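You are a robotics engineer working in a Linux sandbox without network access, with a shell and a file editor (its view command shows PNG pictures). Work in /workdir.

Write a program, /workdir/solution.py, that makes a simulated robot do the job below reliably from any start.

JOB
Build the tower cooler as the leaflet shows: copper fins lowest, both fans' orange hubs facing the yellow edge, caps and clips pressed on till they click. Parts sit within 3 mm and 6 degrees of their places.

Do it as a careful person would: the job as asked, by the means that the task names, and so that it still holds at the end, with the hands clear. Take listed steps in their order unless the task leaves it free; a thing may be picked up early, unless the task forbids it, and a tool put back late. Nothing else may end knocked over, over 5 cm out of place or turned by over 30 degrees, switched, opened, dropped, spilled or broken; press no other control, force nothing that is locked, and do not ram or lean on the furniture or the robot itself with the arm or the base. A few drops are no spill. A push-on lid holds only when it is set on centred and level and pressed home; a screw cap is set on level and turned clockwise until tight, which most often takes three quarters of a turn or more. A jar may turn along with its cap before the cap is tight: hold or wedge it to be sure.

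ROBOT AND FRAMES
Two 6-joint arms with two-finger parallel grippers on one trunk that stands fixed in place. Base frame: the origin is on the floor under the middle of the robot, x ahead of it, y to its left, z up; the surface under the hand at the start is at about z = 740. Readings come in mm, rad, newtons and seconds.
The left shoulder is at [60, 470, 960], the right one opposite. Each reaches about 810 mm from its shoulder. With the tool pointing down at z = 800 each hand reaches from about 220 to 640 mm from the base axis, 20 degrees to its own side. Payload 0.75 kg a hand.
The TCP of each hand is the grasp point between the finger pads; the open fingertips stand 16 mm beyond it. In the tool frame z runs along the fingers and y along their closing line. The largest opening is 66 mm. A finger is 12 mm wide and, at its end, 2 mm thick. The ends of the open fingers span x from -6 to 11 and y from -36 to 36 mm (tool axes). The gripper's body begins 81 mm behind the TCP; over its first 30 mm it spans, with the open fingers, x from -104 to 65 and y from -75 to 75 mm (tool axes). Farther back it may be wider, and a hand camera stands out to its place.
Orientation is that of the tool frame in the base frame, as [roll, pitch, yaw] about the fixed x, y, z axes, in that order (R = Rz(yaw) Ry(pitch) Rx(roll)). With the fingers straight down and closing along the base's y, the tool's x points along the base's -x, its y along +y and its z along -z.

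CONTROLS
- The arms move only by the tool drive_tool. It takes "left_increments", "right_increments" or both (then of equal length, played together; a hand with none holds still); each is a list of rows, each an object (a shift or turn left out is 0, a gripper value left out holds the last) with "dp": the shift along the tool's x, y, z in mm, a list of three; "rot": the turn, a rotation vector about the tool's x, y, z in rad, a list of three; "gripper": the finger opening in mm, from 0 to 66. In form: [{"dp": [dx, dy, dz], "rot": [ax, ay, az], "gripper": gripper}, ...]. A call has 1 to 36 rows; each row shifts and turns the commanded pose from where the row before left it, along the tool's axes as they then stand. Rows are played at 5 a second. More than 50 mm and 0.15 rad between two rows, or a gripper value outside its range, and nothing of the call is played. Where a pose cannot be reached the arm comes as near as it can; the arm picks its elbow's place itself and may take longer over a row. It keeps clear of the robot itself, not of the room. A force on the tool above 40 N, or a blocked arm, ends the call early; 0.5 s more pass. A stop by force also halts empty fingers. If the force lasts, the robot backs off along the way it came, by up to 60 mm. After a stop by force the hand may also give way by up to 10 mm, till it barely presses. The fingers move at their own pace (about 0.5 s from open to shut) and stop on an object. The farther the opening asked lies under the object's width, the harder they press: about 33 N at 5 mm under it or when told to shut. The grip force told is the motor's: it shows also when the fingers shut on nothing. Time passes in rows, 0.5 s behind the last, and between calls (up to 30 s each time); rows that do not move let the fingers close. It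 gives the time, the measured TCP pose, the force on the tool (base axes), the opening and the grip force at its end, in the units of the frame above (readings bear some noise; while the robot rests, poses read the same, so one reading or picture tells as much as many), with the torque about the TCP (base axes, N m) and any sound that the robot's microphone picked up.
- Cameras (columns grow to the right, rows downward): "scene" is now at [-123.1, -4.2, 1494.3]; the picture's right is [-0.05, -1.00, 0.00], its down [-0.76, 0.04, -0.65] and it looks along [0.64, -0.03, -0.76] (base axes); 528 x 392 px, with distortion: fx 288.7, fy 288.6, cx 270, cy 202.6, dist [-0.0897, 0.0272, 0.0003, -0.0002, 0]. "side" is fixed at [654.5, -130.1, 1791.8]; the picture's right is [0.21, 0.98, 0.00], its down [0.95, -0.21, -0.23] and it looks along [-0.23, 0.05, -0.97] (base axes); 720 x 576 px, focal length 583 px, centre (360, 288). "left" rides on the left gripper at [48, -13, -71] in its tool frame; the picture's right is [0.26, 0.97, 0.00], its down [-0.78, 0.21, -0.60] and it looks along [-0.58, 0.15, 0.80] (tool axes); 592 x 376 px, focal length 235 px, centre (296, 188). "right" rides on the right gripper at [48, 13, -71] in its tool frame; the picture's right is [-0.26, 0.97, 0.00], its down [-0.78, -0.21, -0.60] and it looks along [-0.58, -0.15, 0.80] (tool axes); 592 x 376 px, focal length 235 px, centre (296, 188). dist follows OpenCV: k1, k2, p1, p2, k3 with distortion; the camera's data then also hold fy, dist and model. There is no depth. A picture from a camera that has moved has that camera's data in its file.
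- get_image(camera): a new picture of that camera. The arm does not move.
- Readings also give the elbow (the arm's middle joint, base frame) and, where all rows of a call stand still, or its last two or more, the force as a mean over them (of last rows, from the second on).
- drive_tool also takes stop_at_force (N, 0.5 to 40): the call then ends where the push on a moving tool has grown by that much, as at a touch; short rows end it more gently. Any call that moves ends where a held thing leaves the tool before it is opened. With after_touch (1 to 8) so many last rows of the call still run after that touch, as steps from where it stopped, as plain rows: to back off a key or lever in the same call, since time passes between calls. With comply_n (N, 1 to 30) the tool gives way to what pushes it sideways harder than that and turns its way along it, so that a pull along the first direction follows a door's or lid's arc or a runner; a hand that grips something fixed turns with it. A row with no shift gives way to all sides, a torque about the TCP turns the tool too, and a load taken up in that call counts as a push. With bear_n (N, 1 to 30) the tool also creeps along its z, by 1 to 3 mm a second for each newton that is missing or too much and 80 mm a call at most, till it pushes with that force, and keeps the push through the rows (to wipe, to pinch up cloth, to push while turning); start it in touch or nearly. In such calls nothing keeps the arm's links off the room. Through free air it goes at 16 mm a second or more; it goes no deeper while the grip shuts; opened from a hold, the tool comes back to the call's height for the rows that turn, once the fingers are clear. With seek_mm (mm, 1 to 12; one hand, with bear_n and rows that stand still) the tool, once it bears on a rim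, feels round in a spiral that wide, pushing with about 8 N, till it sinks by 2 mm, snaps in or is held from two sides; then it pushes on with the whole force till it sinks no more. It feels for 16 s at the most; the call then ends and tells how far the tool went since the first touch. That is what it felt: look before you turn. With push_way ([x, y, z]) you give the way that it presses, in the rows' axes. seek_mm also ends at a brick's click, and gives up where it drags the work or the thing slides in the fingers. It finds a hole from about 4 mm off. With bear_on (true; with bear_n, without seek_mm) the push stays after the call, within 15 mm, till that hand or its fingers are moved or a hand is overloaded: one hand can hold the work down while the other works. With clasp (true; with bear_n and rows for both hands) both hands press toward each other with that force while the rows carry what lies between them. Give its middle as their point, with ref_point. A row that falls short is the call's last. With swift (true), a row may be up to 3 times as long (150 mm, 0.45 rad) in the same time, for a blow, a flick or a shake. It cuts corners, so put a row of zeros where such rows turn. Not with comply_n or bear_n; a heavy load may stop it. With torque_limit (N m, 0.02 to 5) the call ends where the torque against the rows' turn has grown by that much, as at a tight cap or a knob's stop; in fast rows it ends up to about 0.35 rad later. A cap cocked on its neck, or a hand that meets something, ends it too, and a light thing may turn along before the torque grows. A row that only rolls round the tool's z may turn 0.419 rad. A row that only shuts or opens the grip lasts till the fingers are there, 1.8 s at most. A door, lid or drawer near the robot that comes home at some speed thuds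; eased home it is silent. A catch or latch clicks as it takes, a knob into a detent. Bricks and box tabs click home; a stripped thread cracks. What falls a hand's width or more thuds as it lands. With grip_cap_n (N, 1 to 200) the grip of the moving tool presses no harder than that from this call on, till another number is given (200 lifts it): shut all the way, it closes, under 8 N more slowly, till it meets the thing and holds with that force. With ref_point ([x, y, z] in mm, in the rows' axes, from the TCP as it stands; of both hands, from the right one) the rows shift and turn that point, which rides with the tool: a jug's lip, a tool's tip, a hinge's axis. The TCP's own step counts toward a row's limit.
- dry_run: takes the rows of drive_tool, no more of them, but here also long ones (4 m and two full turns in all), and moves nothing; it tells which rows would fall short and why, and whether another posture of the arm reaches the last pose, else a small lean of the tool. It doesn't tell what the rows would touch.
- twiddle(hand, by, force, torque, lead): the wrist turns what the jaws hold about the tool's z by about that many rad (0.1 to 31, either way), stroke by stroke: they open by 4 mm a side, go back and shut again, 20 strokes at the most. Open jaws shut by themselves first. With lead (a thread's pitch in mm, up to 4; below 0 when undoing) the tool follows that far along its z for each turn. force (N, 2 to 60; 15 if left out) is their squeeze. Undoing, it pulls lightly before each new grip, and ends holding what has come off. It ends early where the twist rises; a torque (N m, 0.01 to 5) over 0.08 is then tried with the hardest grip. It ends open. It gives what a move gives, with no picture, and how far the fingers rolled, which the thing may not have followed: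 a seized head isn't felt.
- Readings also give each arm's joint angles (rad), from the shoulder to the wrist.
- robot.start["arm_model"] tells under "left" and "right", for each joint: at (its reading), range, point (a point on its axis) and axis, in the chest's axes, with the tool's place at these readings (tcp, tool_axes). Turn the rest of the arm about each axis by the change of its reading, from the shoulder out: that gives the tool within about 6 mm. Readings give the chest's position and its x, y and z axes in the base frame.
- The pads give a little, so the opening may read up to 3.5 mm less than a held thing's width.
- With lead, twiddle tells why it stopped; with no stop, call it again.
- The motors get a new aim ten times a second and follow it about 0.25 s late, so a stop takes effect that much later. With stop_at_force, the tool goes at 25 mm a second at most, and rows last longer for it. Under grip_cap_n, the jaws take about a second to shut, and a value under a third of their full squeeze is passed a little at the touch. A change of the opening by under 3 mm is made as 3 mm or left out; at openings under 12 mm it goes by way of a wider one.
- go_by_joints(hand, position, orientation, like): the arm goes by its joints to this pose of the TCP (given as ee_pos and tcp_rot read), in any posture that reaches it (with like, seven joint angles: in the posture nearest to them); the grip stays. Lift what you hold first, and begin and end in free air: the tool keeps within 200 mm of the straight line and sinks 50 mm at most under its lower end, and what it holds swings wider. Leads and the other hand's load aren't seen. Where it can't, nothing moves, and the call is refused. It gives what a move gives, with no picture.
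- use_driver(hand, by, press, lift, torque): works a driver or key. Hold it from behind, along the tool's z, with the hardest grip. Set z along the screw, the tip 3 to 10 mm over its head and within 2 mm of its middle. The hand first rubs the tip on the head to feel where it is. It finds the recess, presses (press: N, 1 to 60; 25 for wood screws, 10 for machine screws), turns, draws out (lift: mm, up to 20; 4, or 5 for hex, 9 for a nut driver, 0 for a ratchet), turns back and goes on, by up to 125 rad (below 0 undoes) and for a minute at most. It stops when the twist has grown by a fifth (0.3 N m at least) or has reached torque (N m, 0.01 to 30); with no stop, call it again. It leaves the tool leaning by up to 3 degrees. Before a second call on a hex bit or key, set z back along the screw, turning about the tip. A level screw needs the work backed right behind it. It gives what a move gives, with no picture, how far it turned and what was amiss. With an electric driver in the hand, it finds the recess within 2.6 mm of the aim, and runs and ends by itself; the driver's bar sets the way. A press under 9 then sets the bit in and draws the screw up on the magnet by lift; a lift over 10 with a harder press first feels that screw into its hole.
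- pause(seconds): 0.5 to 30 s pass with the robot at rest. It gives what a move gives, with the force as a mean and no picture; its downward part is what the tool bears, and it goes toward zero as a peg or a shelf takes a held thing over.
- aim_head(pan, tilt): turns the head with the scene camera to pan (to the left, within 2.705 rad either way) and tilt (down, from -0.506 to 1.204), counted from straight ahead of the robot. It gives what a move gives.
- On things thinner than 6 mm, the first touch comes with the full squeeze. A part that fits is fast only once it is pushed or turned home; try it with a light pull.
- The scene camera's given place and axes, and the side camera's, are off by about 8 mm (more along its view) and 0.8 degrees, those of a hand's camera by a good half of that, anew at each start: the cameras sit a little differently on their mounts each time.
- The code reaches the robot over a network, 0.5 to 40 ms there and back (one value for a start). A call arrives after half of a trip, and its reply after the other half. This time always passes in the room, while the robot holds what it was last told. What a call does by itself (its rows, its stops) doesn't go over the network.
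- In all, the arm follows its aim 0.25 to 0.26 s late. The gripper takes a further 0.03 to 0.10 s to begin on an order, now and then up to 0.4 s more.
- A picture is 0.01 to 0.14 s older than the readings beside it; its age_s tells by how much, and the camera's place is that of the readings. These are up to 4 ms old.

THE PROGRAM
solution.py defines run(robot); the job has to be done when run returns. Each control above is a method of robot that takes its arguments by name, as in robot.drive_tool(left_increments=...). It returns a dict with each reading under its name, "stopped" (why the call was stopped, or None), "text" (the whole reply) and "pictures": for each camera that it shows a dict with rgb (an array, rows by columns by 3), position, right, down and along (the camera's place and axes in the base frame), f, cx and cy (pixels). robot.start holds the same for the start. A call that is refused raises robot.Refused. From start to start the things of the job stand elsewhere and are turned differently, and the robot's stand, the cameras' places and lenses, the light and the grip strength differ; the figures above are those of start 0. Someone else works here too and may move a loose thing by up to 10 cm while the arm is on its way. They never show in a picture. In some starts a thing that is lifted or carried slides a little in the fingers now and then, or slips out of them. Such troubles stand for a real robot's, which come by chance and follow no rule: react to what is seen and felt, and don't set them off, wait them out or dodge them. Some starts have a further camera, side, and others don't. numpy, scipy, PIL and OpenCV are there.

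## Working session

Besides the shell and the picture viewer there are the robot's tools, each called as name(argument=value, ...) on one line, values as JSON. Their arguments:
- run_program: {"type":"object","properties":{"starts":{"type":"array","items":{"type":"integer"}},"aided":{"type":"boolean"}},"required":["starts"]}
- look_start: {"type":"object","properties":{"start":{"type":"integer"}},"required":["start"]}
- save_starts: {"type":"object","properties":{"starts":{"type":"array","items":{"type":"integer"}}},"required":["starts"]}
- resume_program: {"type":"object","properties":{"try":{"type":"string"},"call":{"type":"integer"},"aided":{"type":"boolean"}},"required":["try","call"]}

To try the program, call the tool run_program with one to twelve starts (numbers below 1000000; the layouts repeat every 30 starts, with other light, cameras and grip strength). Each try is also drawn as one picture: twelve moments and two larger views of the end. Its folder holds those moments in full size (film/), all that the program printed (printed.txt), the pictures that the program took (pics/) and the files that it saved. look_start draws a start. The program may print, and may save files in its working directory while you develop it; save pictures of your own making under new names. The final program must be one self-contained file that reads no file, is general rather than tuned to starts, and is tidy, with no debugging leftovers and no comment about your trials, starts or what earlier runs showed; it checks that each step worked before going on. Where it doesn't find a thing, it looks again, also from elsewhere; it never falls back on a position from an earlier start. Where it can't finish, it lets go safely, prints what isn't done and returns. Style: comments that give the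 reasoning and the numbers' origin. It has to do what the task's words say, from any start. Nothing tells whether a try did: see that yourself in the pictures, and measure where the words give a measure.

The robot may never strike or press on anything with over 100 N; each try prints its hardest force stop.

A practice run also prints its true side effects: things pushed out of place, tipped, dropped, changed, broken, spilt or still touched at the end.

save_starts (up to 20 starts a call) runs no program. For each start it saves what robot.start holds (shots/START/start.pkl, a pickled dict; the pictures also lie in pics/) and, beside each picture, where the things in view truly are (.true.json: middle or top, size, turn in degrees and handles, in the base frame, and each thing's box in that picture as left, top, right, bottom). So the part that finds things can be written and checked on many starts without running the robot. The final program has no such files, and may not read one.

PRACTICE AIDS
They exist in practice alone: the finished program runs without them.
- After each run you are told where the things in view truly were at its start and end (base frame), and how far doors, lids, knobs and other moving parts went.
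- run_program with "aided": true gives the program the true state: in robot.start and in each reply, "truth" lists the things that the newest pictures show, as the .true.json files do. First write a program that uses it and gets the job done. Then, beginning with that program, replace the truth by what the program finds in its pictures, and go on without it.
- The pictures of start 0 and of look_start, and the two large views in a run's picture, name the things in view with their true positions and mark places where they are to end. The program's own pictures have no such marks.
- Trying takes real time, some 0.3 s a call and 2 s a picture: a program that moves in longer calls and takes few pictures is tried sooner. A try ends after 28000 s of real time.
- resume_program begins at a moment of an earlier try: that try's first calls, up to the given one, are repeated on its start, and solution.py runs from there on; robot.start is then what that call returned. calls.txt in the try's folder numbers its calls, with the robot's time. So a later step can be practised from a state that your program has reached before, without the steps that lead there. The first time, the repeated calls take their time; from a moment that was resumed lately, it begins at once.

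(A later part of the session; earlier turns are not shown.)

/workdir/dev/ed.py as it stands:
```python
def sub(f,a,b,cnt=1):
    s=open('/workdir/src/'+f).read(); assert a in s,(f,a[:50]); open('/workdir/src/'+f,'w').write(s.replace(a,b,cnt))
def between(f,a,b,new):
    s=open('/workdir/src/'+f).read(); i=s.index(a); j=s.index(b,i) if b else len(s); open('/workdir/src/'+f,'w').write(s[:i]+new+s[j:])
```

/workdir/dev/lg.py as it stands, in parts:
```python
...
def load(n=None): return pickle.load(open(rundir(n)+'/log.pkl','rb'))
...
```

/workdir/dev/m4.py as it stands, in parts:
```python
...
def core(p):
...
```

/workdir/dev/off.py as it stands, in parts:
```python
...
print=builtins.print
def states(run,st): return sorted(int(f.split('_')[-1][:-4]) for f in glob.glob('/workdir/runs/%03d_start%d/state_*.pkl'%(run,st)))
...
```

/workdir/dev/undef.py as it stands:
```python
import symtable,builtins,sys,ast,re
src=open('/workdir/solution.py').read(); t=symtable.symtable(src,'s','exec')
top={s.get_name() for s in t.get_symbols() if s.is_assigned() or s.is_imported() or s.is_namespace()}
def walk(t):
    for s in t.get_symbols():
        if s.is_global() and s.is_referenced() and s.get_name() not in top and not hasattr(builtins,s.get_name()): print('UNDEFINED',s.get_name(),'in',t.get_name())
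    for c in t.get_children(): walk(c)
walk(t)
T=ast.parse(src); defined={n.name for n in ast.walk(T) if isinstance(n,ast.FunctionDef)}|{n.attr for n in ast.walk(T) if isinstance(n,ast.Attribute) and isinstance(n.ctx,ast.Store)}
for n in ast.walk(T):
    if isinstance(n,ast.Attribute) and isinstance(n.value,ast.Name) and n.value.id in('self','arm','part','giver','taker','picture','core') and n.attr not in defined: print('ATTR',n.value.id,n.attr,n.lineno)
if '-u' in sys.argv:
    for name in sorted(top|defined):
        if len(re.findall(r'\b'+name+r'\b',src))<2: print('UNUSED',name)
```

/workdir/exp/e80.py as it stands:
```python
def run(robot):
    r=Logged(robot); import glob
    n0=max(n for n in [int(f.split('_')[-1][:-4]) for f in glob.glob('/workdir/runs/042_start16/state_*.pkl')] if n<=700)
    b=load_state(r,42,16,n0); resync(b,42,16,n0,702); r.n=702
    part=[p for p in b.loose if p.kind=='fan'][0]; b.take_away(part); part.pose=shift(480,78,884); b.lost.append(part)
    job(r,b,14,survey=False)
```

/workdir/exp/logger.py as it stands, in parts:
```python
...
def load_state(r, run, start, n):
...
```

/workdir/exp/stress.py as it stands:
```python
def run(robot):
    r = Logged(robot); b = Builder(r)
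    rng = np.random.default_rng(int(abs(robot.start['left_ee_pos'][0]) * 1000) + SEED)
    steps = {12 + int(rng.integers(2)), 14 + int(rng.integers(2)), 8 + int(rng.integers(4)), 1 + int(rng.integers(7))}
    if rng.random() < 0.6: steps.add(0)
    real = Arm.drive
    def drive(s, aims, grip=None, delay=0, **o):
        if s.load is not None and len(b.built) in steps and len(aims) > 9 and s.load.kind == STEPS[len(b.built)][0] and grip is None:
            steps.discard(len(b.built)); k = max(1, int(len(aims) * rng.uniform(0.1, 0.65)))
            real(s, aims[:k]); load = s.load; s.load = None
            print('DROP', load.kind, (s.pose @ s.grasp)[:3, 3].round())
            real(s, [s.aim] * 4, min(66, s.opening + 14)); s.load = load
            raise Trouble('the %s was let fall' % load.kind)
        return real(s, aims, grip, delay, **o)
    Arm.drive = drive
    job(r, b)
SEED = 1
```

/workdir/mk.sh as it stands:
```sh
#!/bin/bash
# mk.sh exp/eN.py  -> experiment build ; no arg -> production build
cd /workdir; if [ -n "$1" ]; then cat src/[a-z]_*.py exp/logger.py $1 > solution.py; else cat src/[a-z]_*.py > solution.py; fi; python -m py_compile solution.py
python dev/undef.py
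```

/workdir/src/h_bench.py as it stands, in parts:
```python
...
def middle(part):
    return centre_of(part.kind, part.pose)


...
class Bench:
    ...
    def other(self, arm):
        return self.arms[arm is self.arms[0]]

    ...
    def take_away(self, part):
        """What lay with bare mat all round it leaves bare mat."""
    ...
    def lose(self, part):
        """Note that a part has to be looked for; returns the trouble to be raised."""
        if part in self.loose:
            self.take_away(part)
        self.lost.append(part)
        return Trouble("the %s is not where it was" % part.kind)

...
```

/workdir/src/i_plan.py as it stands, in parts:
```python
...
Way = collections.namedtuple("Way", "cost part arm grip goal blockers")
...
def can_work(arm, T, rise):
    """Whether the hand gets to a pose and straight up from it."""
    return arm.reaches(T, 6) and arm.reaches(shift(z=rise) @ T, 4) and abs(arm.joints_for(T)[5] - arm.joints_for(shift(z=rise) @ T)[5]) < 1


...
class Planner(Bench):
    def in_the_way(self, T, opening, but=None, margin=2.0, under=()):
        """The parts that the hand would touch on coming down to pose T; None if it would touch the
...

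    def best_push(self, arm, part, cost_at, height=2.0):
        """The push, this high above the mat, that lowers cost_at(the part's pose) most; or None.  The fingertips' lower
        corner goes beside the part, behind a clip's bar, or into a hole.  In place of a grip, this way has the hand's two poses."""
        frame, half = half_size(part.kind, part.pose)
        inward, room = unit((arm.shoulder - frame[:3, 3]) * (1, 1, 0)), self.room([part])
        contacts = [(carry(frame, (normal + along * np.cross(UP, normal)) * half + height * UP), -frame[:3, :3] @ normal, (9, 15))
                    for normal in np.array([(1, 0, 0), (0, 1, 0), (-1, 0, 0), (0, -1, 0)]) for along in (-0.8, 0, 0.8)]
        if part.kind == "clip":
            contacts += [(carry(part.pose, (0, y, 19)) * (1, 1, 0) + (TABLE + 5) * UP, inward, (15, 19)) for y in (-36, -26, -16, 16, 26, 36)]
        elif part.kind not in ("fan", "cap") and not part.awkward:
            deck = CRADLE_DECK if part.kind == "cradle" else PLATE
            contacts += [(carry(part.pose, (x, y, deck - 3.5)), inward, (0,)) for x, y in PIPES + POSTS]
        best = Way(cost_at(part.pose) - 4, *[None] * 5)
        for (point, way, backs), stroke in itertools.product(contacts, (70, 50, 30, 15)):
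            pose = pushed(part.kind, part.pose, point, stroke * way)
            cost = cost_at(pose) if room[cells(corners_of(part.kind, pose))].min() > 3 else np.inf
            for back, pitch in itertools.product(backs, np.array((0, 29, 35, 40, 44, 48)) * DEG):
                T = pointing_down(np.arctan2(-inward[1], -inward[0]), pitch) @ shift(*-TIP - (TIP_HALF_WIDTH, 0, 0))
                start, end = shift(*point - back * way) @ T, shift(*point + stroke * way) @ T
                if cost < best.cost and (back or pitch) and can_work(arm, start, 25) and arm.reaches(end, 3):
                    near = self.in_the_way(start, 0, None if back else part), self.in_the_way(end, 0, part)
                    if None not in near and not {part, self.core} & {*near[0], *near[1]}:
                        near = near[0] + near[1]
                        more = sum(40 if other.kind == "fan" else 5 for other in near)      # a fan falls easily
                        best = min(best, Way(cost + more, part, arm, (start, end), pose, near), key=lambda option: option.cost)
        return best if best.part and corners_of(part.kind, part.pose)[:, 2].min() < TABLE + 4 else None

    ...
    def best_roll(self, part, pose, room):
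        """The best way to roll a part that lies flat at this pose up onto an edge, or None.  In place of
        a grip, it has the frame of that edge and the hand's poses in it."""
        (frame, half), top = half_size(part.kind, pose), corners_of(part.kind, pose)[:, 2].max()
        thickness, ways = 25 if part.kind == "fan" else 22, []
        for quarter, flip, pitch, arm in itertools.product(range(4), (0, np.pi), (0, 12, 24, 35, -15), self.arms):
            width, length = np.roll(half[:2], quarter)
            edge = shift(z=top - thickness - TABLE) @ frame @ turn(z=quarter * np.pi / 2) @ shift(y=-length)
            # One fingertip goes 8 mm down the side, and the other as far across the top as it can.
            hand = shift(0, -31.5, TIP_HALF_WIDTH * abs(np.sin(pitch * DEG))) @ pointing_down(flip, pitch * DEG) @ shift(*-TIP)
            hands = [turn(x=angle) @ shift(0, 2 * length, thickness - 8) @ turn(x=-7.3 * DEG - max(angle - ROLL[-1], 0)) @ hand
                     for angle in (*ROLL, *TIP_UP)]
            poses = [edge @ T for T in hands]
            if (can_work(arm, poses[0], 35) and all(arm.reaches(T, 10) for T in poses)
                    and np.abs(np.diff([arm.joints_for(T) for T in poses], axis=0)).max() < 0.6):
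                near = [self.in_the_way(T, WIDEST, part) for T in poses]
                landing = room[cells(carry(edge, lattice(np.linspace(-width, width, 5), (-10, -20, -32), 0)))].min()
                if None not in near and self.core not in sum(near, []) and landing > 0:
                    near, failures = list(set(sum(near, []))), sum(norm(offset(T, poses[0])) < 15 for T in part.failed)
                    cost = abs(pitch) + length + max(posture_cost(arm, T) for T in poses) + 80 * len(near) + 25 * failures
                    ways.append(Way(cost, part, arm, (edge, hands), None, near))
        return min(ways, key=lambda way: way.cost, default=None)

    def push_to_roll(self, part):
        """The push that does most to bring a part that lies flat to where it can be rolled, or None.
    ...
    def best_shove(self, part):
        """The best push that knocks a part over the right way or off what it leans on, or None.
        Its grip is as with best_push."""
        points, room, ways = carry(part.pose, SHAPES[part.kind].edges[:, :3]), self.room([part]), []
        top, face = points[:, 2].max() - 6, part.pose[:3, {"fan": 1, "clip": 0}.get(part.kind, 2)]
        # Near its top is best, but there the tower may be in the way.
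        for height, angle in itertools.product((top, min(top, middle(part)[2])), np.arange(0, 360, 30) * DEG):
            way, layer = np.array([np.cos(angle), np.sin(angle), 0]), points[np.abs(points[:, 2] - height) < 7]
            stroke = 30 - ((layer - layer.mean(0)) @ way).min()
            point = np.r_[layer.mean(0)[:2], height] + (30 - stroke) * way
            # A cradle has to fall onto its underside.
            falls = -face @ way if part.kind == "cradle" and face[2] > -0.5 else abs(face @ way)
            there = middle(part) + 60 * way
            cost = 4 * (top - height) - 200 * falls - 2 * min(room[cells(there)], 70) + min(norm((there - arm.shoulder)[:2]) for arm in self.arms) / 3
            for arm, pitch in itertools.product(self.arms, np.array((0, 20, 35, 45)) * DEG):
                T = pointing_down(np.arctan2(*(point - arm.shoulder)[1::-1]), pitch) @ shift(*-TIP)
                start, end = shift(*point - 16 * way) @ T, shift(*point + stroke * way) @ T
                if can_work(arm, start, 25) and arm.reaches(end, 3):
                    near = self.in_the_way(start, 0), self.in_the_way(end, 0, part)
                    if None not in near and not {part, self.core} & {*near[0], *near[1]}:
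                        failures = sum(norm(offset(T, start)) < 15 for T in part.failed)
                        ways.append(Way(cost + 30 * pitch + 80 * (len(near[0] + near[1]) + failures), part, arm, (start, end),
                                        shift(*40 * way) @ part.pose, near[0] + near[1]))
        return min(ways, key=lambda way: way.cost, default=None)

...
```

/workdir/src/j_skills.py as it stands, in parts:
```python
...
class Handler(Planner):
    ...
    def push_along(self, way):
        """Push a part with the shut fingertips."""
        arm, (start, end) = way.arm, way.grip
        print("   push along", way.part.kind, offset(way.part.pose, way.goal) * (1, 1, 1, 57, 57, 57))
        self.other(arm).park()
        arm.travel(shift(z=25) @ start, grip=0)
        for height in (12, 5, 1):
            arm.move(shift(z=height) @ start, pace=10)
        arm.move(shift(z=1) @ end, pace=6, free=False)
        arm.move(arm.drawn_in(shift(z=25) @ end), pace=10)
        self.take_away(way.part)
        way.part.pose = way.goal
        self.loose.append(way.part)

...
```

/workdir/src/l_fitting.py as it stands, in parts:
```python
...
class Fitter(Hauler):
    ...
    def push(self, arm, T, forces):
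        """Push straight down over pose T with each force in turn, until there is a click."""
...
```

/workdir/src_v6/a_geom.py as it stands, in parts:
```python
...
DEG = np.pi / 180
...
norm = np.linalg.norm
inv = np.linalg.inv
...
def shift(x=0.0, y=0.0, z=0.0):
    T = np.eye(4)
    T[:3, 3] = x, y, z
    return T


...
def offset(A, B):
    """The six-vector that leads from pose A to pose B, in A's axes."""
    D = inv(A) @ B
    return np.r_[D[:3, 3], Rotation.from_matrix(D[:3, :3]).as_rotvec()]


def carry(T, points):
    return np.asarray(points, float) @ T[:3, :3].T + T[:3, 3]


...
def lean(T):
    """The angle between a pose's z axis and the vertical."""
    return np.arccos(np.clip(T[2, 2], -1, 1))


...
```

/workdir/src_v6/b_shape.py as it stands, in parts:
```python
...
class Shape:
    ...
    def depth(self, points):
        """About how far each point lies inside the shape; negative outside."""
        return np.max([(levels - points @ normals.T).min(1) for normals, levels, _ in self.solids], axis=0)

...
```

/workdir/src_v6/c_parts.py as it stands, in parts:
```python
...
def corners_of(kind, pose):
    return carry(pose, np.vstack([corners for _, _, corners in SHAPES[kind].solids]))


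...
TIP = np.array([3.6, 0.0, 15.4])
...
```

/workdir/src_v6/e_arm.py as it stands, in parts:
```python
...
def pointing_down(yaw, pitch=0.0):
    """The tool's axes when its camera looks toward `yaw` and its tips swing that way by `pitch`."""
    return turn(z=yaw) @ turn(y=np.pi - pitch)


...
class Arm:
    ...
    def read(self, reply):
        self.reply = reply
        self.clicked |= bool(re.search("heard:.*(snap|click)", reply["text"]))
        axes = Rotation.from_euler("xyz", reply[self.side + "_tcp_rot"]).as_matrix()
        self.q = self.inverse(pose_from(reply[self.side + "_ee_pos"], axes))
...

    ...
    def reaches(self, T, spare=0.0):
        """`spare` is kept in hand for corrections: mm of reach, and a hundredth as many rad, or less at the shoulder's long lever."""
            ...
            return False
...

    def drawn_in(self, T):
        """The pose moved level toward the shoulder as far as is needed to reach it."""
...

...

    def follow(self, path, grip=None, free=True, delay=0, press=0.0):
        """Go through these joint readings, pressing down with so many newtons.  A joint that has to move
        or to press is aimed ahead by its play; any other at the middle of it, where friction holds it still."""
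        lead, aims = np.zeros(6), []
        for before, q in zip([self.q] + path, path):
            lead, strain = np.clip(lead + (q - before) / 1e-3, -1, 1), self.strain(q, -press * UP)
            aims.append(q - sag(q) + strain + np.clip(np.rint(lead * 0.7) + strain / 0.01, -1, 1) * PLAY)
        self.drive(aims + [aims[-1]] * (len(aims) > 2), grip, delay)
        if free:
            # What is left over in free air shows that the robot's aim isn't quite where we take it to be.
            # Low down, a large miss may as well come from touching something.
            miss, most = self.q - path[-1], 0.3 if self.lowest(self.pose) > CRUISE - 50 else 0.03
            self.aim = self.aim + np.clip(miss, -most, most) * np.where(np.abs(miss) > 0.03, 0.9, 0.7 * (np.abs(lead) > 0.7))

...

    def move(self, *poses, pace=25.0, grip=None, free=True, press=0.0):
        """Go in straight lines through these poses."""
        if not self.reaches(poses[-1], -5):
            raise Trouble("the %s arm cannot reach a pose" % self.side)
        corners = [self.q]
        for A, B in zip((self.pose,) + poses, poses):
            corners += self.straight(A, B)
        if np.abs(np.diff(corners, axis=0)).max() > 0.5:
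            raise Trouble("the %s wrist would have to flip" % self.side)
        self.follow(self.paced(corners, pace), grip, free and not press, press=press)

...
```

View /workdir/runs/045_start16/film.png

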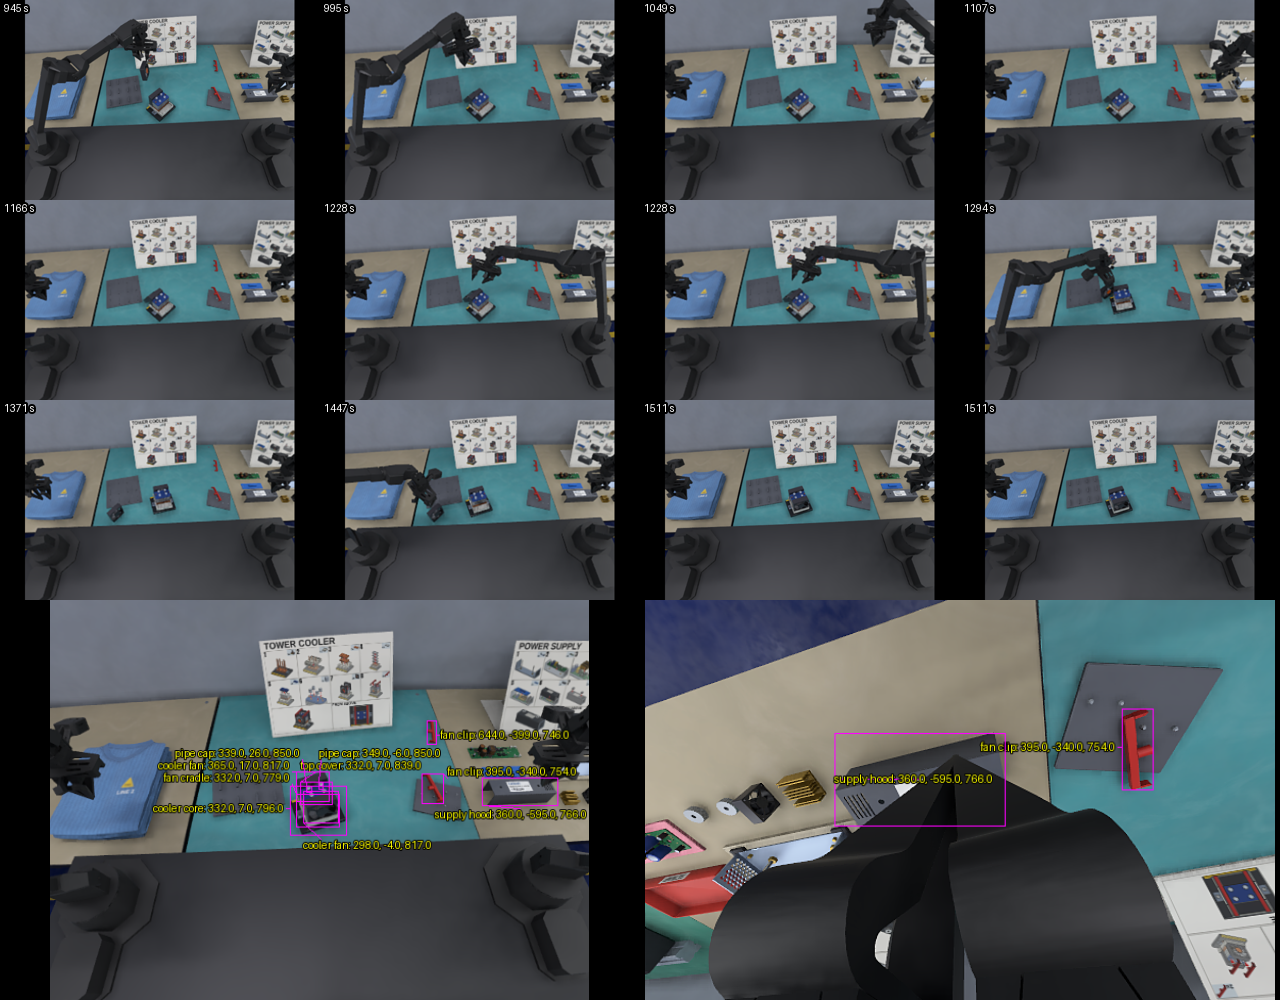

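```bash
cd /workdir && cat > /tmp/e.py <<'EOF'
exec(open('/workdir/dev/ed.py').read())
sub('i_plan.py','''            stroke = 30 - ((layer''','''            before, after = (self.tower.depth(carry(inv(self.core.pose), points + d * way)).max() for d in (0, 25))
            if after > max(before, 0) + 3:      # it would be jammed against the tower
                continue
            stroke = 30 - ((layer''')
sub('j_skills.py','''        arm.move(shift(z=1) @ end, pace=6, free=False)
        arm.move(arm.drawn_in(shift(z=25) @ end), pace=10)
        self.take_away(way.part)
        way.part.pose = way.goal
''','''        self.lose(way.part)     # in case the push ends early
        arm.move(shift(z=1) @ end, pace=6, free=False)
        arm.move(arm.drawn_in(shift(z=25) @ end), pace=10)
        self.lost.remove(way.part)
        way.part.pose = way.goal
''')
EOF
python /tmp/e.py; ./mk.sh exp/e80.py; cat src/k_site.py | cut -c1-170
```

```text
# ======================================================================================
# The building site.  The core weighs more than a hand can lift and often stands beyond an
# upright hand's reach, so it is slid.  That takes about 22 N, which these soft arms can give
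# only straight toward or away from their shoulders: the way is a zigzag of such legs.
# ======================================================================================
CORE_WEIGHT, FRICTION = 30.0, 0.85      # N, and on the mat; both from pulls with and without a lift
RELAY = 25          # the cost of setting a part down on the way, in degrees of pitch
PULL = 50.0         # the core creeps through the pads, so it is gripped afresh after this far
LEG = 12            # and that of one leg of sliding


def site_cost(arms, place, yaw):
    """What building at this place costs in pitched grips and in passing parts between the hands."""
    def pitches(arm):
        way = place[:2] - arm.shoulder[:2]
        along, across = np.abs(turn(z=-yaw)[:2, :2] @ unit(way)) + 1e-3
        excess = norm(way) - (REACH - 28)
        needed = np.maximum([excess / along, (excess + 35 * across) / along, excess + 21, (excess + 34 * along) / across], 0) / 3.4
        return np.where(needed > max(GENTLE) - 4, 150, needed * (1, 1, 2, 2))      # plates, fans, caps, clips

    left, right = map(pitches, arms)
    # The packs lie on the left and the rest on the right, but a clip changes hands to be turned upright.
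    return (6 * min(left[0], right[0] + RELAY) + np.minimum(right, left + RELAY)[:3] @ (2, 2, 4)
            + 2 * min(left[3], right[3] + RELAY) + max(320 - place[0], 0))


def easiest_lift(way, T):
    """Whatever part of a pull runs along the pads hangs on their friction, and so does a lift; but
    a lift lessens the pull.  Returns the best lift and the friction that is needed then."""
    drag = FRICTION ** 2 * (1 - (way @ T[:3, 1]) ** 2)
    return max(8.0, CORE_WEIGHT * drag / (1 + drag)), CORE_WEIGHT * np.sqrt(drag / (1 + drag))


class Hauler(Handler):
    def route(self):
        """The best legs (arm, place) for the core."""
        core, movable = self.core, [p for p in self.loose if p.kind not in ("copper", "aluminium")]
        outline = carry(turn(z=heading(core.pose)), ground_points("core", np.eye(4)))
        room = self.room(but=movable + [core])
        marks = sum(footprint(p.kind, p.pose, 24 if p.kind == "fan" else 16) * (1 << k) for k, p in enumerate(movable)) + np.zeros(GRID, int)
        least = min(9, room[cells(core.pose[:3, 3] + outline)].min())

        @functools.lru_cache(None)
        def node(x, y):
            under = cells(np.array([x, y, 0]) + outline)
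            return room[under].min() >= least, np.bitwise_or.reduce(marks[under]), site_cost(self.arms, np.array([x, y]), heading(core.pose))

        def key(place):
            return tuple((np.rint(place[:2] / 6) * 6).tolist())

        start = core.pose[:3, 3]
        front, cheapest, best = [(0, start, 0, [])], {}, (node(*key(start))[2] - 10, [])
        for _ in range(7):
            following = []
            for spent, place, touched, legs in front:
                for arm in self.arms:
                    way = (place - arm.shoulder) * (1, 1, 0)
                    if norm(way) > 725 or (legs and legs[-1][0] is arm):
                        continue
                    for distances in (np.arange(-10, -260, -10), np.arange(10, min(90, 690 - norm(way)), 10)):
                        swept = touched
                        for distance in distances:
                            there = place + unit(way) * distance
                            free, mark, cost = node(*key(there))
                            swept |= int(mark)
                            if not free:
                                break
                            total = spent + LEG + abs(distance) / 20 + RELAY * (swept.bit_count() - touched.bit_count())
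                            if total < cheapest.get((key(there), arm), np.inf) and total < best[0]:
                                cheapest[key(there), arm] = total
                                following.append((total, there, swept, legs + [(arm, there)]))
                                best = min(best, (total + cost, legs + [(arm, there)]), key=lambda item: item[0])
            front = [item for item in following if item[0] == cheapest[key(item[1]), item[3][-1][0]]]
        print("route %.0f -> %.0f" % (node(*key(start))[2], best[0]), [(a.side[0], p[:2].round()) for a, p in best[1]])
        return best[1]

    def swept(self, legs):
        """The grid cells that the core passes on these legs."""
        swept, places = NOWHERE, [self.core.pose[:3, 3]] + [place for _, place in legs]
        for a, b in zip(places, places[1:]):
            for place in np.linspace(a, b, int(norm(b - a) / 10) + 2):
                swept = swept | footprint("core", shift(*place - places[0]) @ self.core.pose, 12)
        return swept

    def haul(self, arm, grip, place):
        """Slide the core toward a place on the line through the arm's shoulder."""
        core = self.core
        self.reach_for(arm, core, grip, above=ROD_TOP - 15)
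        self.mat |= footprint("core", core.pose, 12)
        T, lead = arm.pose, arm.aim - arm.q
        way = unit((core.pose[:3, 3] - arm.shoulder) * (1, 1, 0))
        distance = np.clip((place - core.pose[:3, 3]) @ way, -PULL, PULL)
        lift = easiest_lift(way, T)[0]
        force = 0.85 * FRICTION * (CORE_WEIGHT - lift) * np.sign(distance) * way + lift * UP
        with contextlib.suppress(Trouble):      # if it slips, it has got some of the way, and the next look tells how far
            arm.drive([arm.q + lead + arm.strain(arm.q, lift * UP)] * 2)
            asked = 0.0
            for _ in range(3):
                gone = (arm.pose - T)[:3, 3] @ way
                if abs(distance - gone) < 3 or abs(asked - gone) > 35 or abs(arm.opening - grip.hold.width) > 4:
                    break
                marks = np.linspace(asked, asked + distance - gone, 9)[1:]
                arm.drive([q + lead + arm.strain(q, force) for q in (arm.joints_for(shift(*way * mark) @ T) for mark in marks)])
                asked = marks[-1]
        with contextlib.suppress(Trouble):
            arm.drive([arm.q + lead] * 2)       # slacken first, or the hand would spring off
        slid = (arm.pose - T)[:3, 3] * (1, 1, 0)
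        print("   hauled", round(distance), slid.round(), "lift %.0f" % lift, "width", arm.opening)
        arm.set_grip(min(grip.opening, arm.opening + grip.hold.spare))
        arm.move(arm.drawn_in(shift(z=ROD_TOP) @ arm.pose), pace=15)
        # If it slipped in the fingers, it has come only part of the way.
        core.pose, picture = shift(*slid) @ core.pose, self.look(arm)
        if not self.measure(picture, core, 15, (-12, -6, 0, 6, 12), least=0.65):
            core.pose = shift(*-slid / 2) @ core.pose
            if not self.measure(picture, core, 15 + norm(slid) / 2, range(-30, 31, 6), least=0.6):
                raise self.lose(core)

    def site_core(self):
        """Clear the way and slide the core, leg by leg, until no further leg would pay."""
        legs = []
        for _ in range(50):
            legs = legs or self.route()
            if not legs:
                break
            (arm, place), swept = legs[0], self.swept(legs)
            blockers = [p for p in self.loose if p.kind not in ("copper", "aluminium") and (footprint(p.kind, p.pose) & swept).any()]
            slide = place - self.core.pose[:3, 3]
            slide, room, options = slide * min(1, PULL / norm(slide)), self.room([self.core]), []
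            for cost, grip, near in self.picks(arm, self.core, limit=40):
                T, point = self.core.pose @ grip.tool, carry(self.core.pose, grip.hold.frame[:3, 3])
                passed = [self.in_the_way(shift(*slide * share) @ T, grip.opening, self.core, 6) for share in (0.5, 1)]
                # A pull that misses the middle of the core turns it, and a corner may swing into something.
                after = pushed("core", self.core.pose, point, slide)
                cost += 150 * abs(offset(self.core.pose, after)[5]) + 50 * (room[cells(corners_of("core", after))].min() < 2)
                if can_work(arm, shift(*slide) @ T, 25) and None not in passed:
                    near = set(near).union(*passed) - set(blockers)
                    options.append((cost + 0.06 * easiest_lift(unit(slide), T)[1] ** 2 + 80 * len(near), grip, list(near)))
            if not options:
                print("no grip on the core")
                break
            _, grip, near = min(options, key=lambda option: option[0])
            if blockers + near:
                self.set_aside((blockers + near)[0], swept)
            else:
                self.haul(arm, grip, place)
                legs = legs[1:] if norm((self.core.pose[:3, 3] - place)[:2]) < 12 else []
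        self.sited = True
```

resume_program(try="runs/042_start16", call=702, aided=true)

```text
start 16: the program ran to its end; ended at 1103 s after 69 calls; force stops 1, the hardest at 40 N; side effects: none; picture: runs/046_start16/film.png
truly, at the start (base frame, mm): cooler core middle [365.0, -26.0, 796.0], turned 139.0 degrees; fan cradle middle [328.0, -188.0, 751.0], turned 11.0 degrees; copper fin pack middle [464.0, 168.0, 759.0], turned -81.0 degrees; copper fin pack middle [520.0, 287.0, 759.0], turned -81.0 degrees; aluminium fin pack middle [372.0, 263.0, 759.0], turned -81.0 degrees; aluminium fin pack middle [538.0, 180.0, 759.0], turned -81.0 degrees; aluminium fin pack middle [390.0, 156.0, 759.0], turned -81.0 degrees; aluminium fin pack middle [446.0, 275.0, 759.0], turned -81.0 degrees; top cover middle [454.0, -160.0, 744.0], turned -178.0 degrees; cooler fan middle [552.0, -277.0, 780.0], turned -43.0 degrees; cooler fan middle [537.0, 56.0, 780.0], turned -23.0 degrees; pipe cap middle [608.0, -162.0, 746.0], turned -162.0 degrees; pipe cap middle [535.0, -387.0, 746.0], turned 173.0 degrees; pipe cap middle [559.0, -192.0, 746.0], turned -54.0 degrees; pipe cap middle [319.0, -342.0, 754.0], turned 65.0 degrees; fan clip middle [395.0, -340.0, 754.0], turned -79.0 degrees
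truly, at the end (base frame, mm): cooler core middle [321.0, -7.0, 796.0], turned 127.0 degrees; fan cradle middle [321.0, -7.0, 779.0], turned 127.0 degrees; copper fin pack middle [321.0, -7.0, 788.0], turned -53.0 degrees; copper fin pack middle [320.0, -7.0, 797.0], turned -53.0 degrees; aluminium fin pack middle [320.0, -7.0, 814.0], turned -53.0 degrees; aluminium fin pack middle [320.0, -7.0, 830.0], turned -53.0 degrees; aluminium fin pack middle [320.0, -7.0, 805.0], turned -53.0 degrees; aluminium fin pack middle [320.0, -7.0, 822.0], turned -53.0 degrees; top cover middle [320.0, -7.0, 839.0], turned -53.0 degrees; cooler fan middle [349.0, 13.0, 817.0], turned 126.0 degrees; cooler fan middle [393.0, 52.0, 761.0], turned -143.0 degrees; pipe cap middle [301.0, -1.0, 850.0], turned -135.0 degrees; pipe cap middle [341.0, -13.0, 850.0], turned -148.0 degrees; pipe cap middle [321.0, -28.0, 850.0], turned -24.0 degrees; pipe cap middle [320.0, 14.0, 850.0], turned 89.0 degrees; fan clip middle [395.0, -340.0, 754.0], turned -79.0 degrees
734 Once more, as the fingers missed the fan.
744 Once more, as the fingers missed the fan.
757 Once more, as the left arm stopped in row 9 (left hand): the force on the tool passed its 
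764 FAIL the fan has fallen where it cannot be taken
771 built 13 cpu 43
```

```bash
cd /workdir && cat > /tmp/e.py <<'EOF'
exec(open('/workdir/dev/ed.py').read())
sub('i_plan.py','''            for arm, pitch in itertools.product(self.arms, np.array((0, 20, 35, 45)) * DEG):
                T = pointing_down(np.arctan2(*(point - arm.shoulder)[1::-1]), pitch) @ shift(*-TIP)
''','''            for arm, pitch, yaw in itertools.product(self.arms, np.array((0, 20, 35, 45, -25)) * DEG, (0, -1.3, 1.3)):
                T = pointing_down(np.arctan2(*(point - arm.shoulder)[1::-1]) + yaw, pitch) @ shift(*-TIP)
''')
sub('i_plan.py','''Way(cost + 30 * pitch + 80 *''','''Way(cost + 30 * abs(pitch) + 10 * abs(yaw) + 80 *''')
sub('i_plan.py','''sum(norm(offset(T, start)) < 15 for T in part.failed)''','''sum(norm((T - start)[:3, 3]) < 20 for T in part.failed)''')
sub('e_arm.py','''def follow(self, path, grip=None, free=True, delay=0, press=0.0):''','''def follow(self, path, grip=None, free=True, delay=0, press=0.0, **options):''')
sub('e_arm.py','''(len(aims) > 2), grip, delay)''','''(len(aims) > 2), grip, delay, **options)''')
sub('e_arm.py','''def move(self, *poses, pace=25.0, grip=None, free=True, press=0.0):''','''def move(self, *poses, pace=25.0, grip=None, free=True, press=0.0, **options):''')
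sub('e_arm.py','''free and not press, press=press)''','''free and not press, press=press, **options)''')
sub('j_skills.py','''arm.move(shift(z=1) @ end, pace=6, free=False)''','''arm.move(shift(z=1) @ end, pace=6, free=False, stop_at_force=20)      # less than would shift the tower''')
EOF
python /tmp/e.py; ./mk.sh exp/e80.py; python - <<'EOF' 2>&1 | cut -c1-200
import sys; sys.path.insert(0,'/workdir/dev')
from off import *
b=load_state(None,46,16,max(states(46,16)))
f=[p for p in b.loose if p.kind=='fan'][0]; print(middle(f),lean(f.pose)/DEG, np.ptp(corners_of('fan',f.pose)[:,2]))
t=time.time(); w=b.best_shove(f); print(time.time()-t, w and (w.cost,w.arm.side,w.grip[0][:3,3],w.grip[1][:3,3],w.grip[0][:3,2]))
print(b.push_to_roll(f))
# how force readings vary during pushes
import pickle
for run,st in ((45,16),(46,16)):
  L=pickle.load(open('/workdir/runs/%03d_start%d/log.pkl'%(run,st),'rb'))
  for e in L:
    if e['out'].get('stopped'): print(e['n'],e['out']['left_ee_pos'],e['out']['left_force'],len(e['kw'].get('left_increments',())),e['out']['stopped'][:80])
EOF
```

```text
[395.56  55.99 759.59] 78.01256169599573 41.36182779031708
2.1178903579711914 (np.float64(113.8804379104698), 'left', array([330.54,  75.66, 789.97]), array([407.67,  31.13, 789.97]), array([-0.22, -0.26, -0.94]))
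None
875 [331.7, 65.7, 826.4] [0.9, -0.6, -0.6] 18 stopped in row 7 (left hand): the force on the tool passed its limit at 40 N (th
881 [346.6, 61.0, 828.4] [-0.4, -0.2, 2.3] 18 stopped in row 10 (left hand): the force on the tool passed its limit at 40 N (t
946 [324.0, 70.1, 771.5] [1.9, -2.1, -1.0] 8 stopped in row 8 (left hand): the held thing left the tool; the commanded pose i
960 [307.4, 87.6, 765.4] [-0.6, 0.1, 0.4] 8 stopped in row 8 (left hand): the held thing left the tool; the commanded pose i
975 [307.8, 85.7, 769.7] [1.9, -2.4, -0.7] 8 stopped in row 2 (left hand): the held thing left the tool; the commanded pose i
757 [330.5, 65.1, 815.3] [1.6, -2.5, -1.5] 18 stopped in row 9 (left hand): the force on the tool passed its limit at 40 N (th
```

```bash
cd /workdir && cat > /tmp/e.py <<'EOF'
exec(open('/workdir/dev/ed.py').read())
sub('i_plan.py','''    def best_push(self''','''    def brushed(self, arm, part, start, end, in_hole=False):
        """The other parts that the shut hand would touch while it pushes a part; None if it cannot make that push."""
        if not (can_work(arm, start, 25) and arm.reaches(end, 3)):
            return None
        touched = set()
        for share in (0, 1, 0.5, 0.25, 0.75):
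            near = self.in_the_way(start + share * (end - start), 0, part if share or in_hole else None)
            if near is None or part in near or self.core in near:
                return None
            touched.update(near)
        return list(touched)

    def best_push(self''')
between('i_plan.py','''                if cost < best.cost and (back or pitch) and''','''        return best if best.part''','''                near = self.brushed(arm, part, start, end, not back) if cost < best.cost and (back or pitch) else None
                if near is not None:
                    more = sum(40 if other.kind == "fan" else 5 for other in near)      # a fan falls easily
                    best = min(best, Way(cost + more, part, arm, (start, end), pose, near), key=lambda option: option.cost)
''')
between('i_plan.py','''                if can_work(arm, start, 25) and arm.reaches(end, 3):
                    near = self.in_the_way(start, 0), ''','''        return min(ways, key=lambda way: way.cost, default=None)

    # ---- room''','''                near = self.brushed(arm, part, start, end)
                if near is not None:
                    failures = sum(norm((T - start)[:3, 3]) < 20 for T in part.failed)
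                    ways.append(Way(cost + 30 * abs(pitch) + 10 * abs(yaw) + 80 * (len(near) + failures), part, arm, (start, end),
                                    shift(*40 * way) @ part.pose, near))
''')
EOF
python /tmp/e.py; ./mk.sh exp/e80.py
```

```text
(no output)
```

resume_program(try="runs/042_start16", call=702, aided=true)

```text
start 16: the program ran to its end; ended at 1193 s after 140 calls; force stops 0; side effects: none; picture: runs/047_start16/film.png
truly, at the start (base frame, mm): cooler core middle [365.0, -26.0, 796.0], turned 139.0 degrees; fan cradle middle [328.0, -188.0, 751.0], turned 11.0 degrees; copper fin pack middle [464.0, 168.0, 759.0], turned -81.0 degrees; copper fin pack middle [520.0, 287.0, 759.0], turned -81.0 degrees; aluminium fin pack middle [372.0, 263.0, 759.0], turned -81.0 degrees; aluminium fin pack middle [538.0, 180.0, 759.0], turned -81.0 degrees; aluminium fin pack middle [390.0, 156.0, 759.0], turned -81.0 degrees; aluminium fin pack middle [446.0, 275.0, 759.0], turned -81.0 degrees; top cover middle [454.0, -160.0, 744.0], turned -178.0 degrees; cooler fan middle [552.0, -277.0, 780.0], turned -43.0 degrees; cooler fan middle [537.0, 56.0, 780.0], turned -23.0 degrees; pipe cap middle [608.0, -162.0, 746.0], turned -162.0 degrees; pipe cap middle [535.0, -387.0, 746.0], turned 173.0 degrees; pipe cap middle [559.0, -192.0, 746.0], turned -54.0 degrees; pipe cap middle [319.0, -342.0, 754.0], turned 65.0 degrees; fan clip middle [395.0, -340.0, 754.0], turned -79.0 degrees
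truly, at the end (base frame, mm): cooler core middle [314.0, -5.0, 796.0], turned 133.0 degrees; fan cradle middle [314.0, -5.0, 779.0], turned 133.0 degrees; copper fin pack middle [314.0, -6.0, 788.0], turned -48.0 degrees; copper fin pack middle [314.0, -6.0, 797.0], turned -47.0 degrees; aluminium fin pack middle [314.0, -5.0, 814.0], turned -47.0 degrees; aluminium fin pack middle [314.0, -5.0, 830.0], turned -47.0 degrees; aluminium fin pack middle [314.0, -6.0, 805.0], turned -47.0 degrees; aluminium fin pack middle [314.0, -6.0, 822.0], turned -47.0 degrees; top cover middle [314.0, -5.0, 839.0], turned -47.0 degrees; cooler fan middle [340.0, 18.0, 817.0], turned 133.0 degrees; cooler fan middle [288.0, -29.0, 817.0], turned -135.0 degrees; pipe cap middle [294.0, -1.0, 850.0], turned -129.0 degrees; pipe cap middle [335.0, -10.0, 850.0], turned -142.0 degrees; pipe cap middle [317.0, -26.0, 850.0], turned -18.0 degrees; pipe cap middle [312.0, 15.0, 850.0], turned 95.0 degrees; fan clip middle [395.0, -340.0, 754.0], turned -79.0 degrees
734 Once more, as the fingers missed the fan.
739 Once more, as the fan is not where it was.
842 built 14 cpu 48
```

```bash
cd /workdir && ./mk.sh exp/stress.py
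```

```text
(no output)
```

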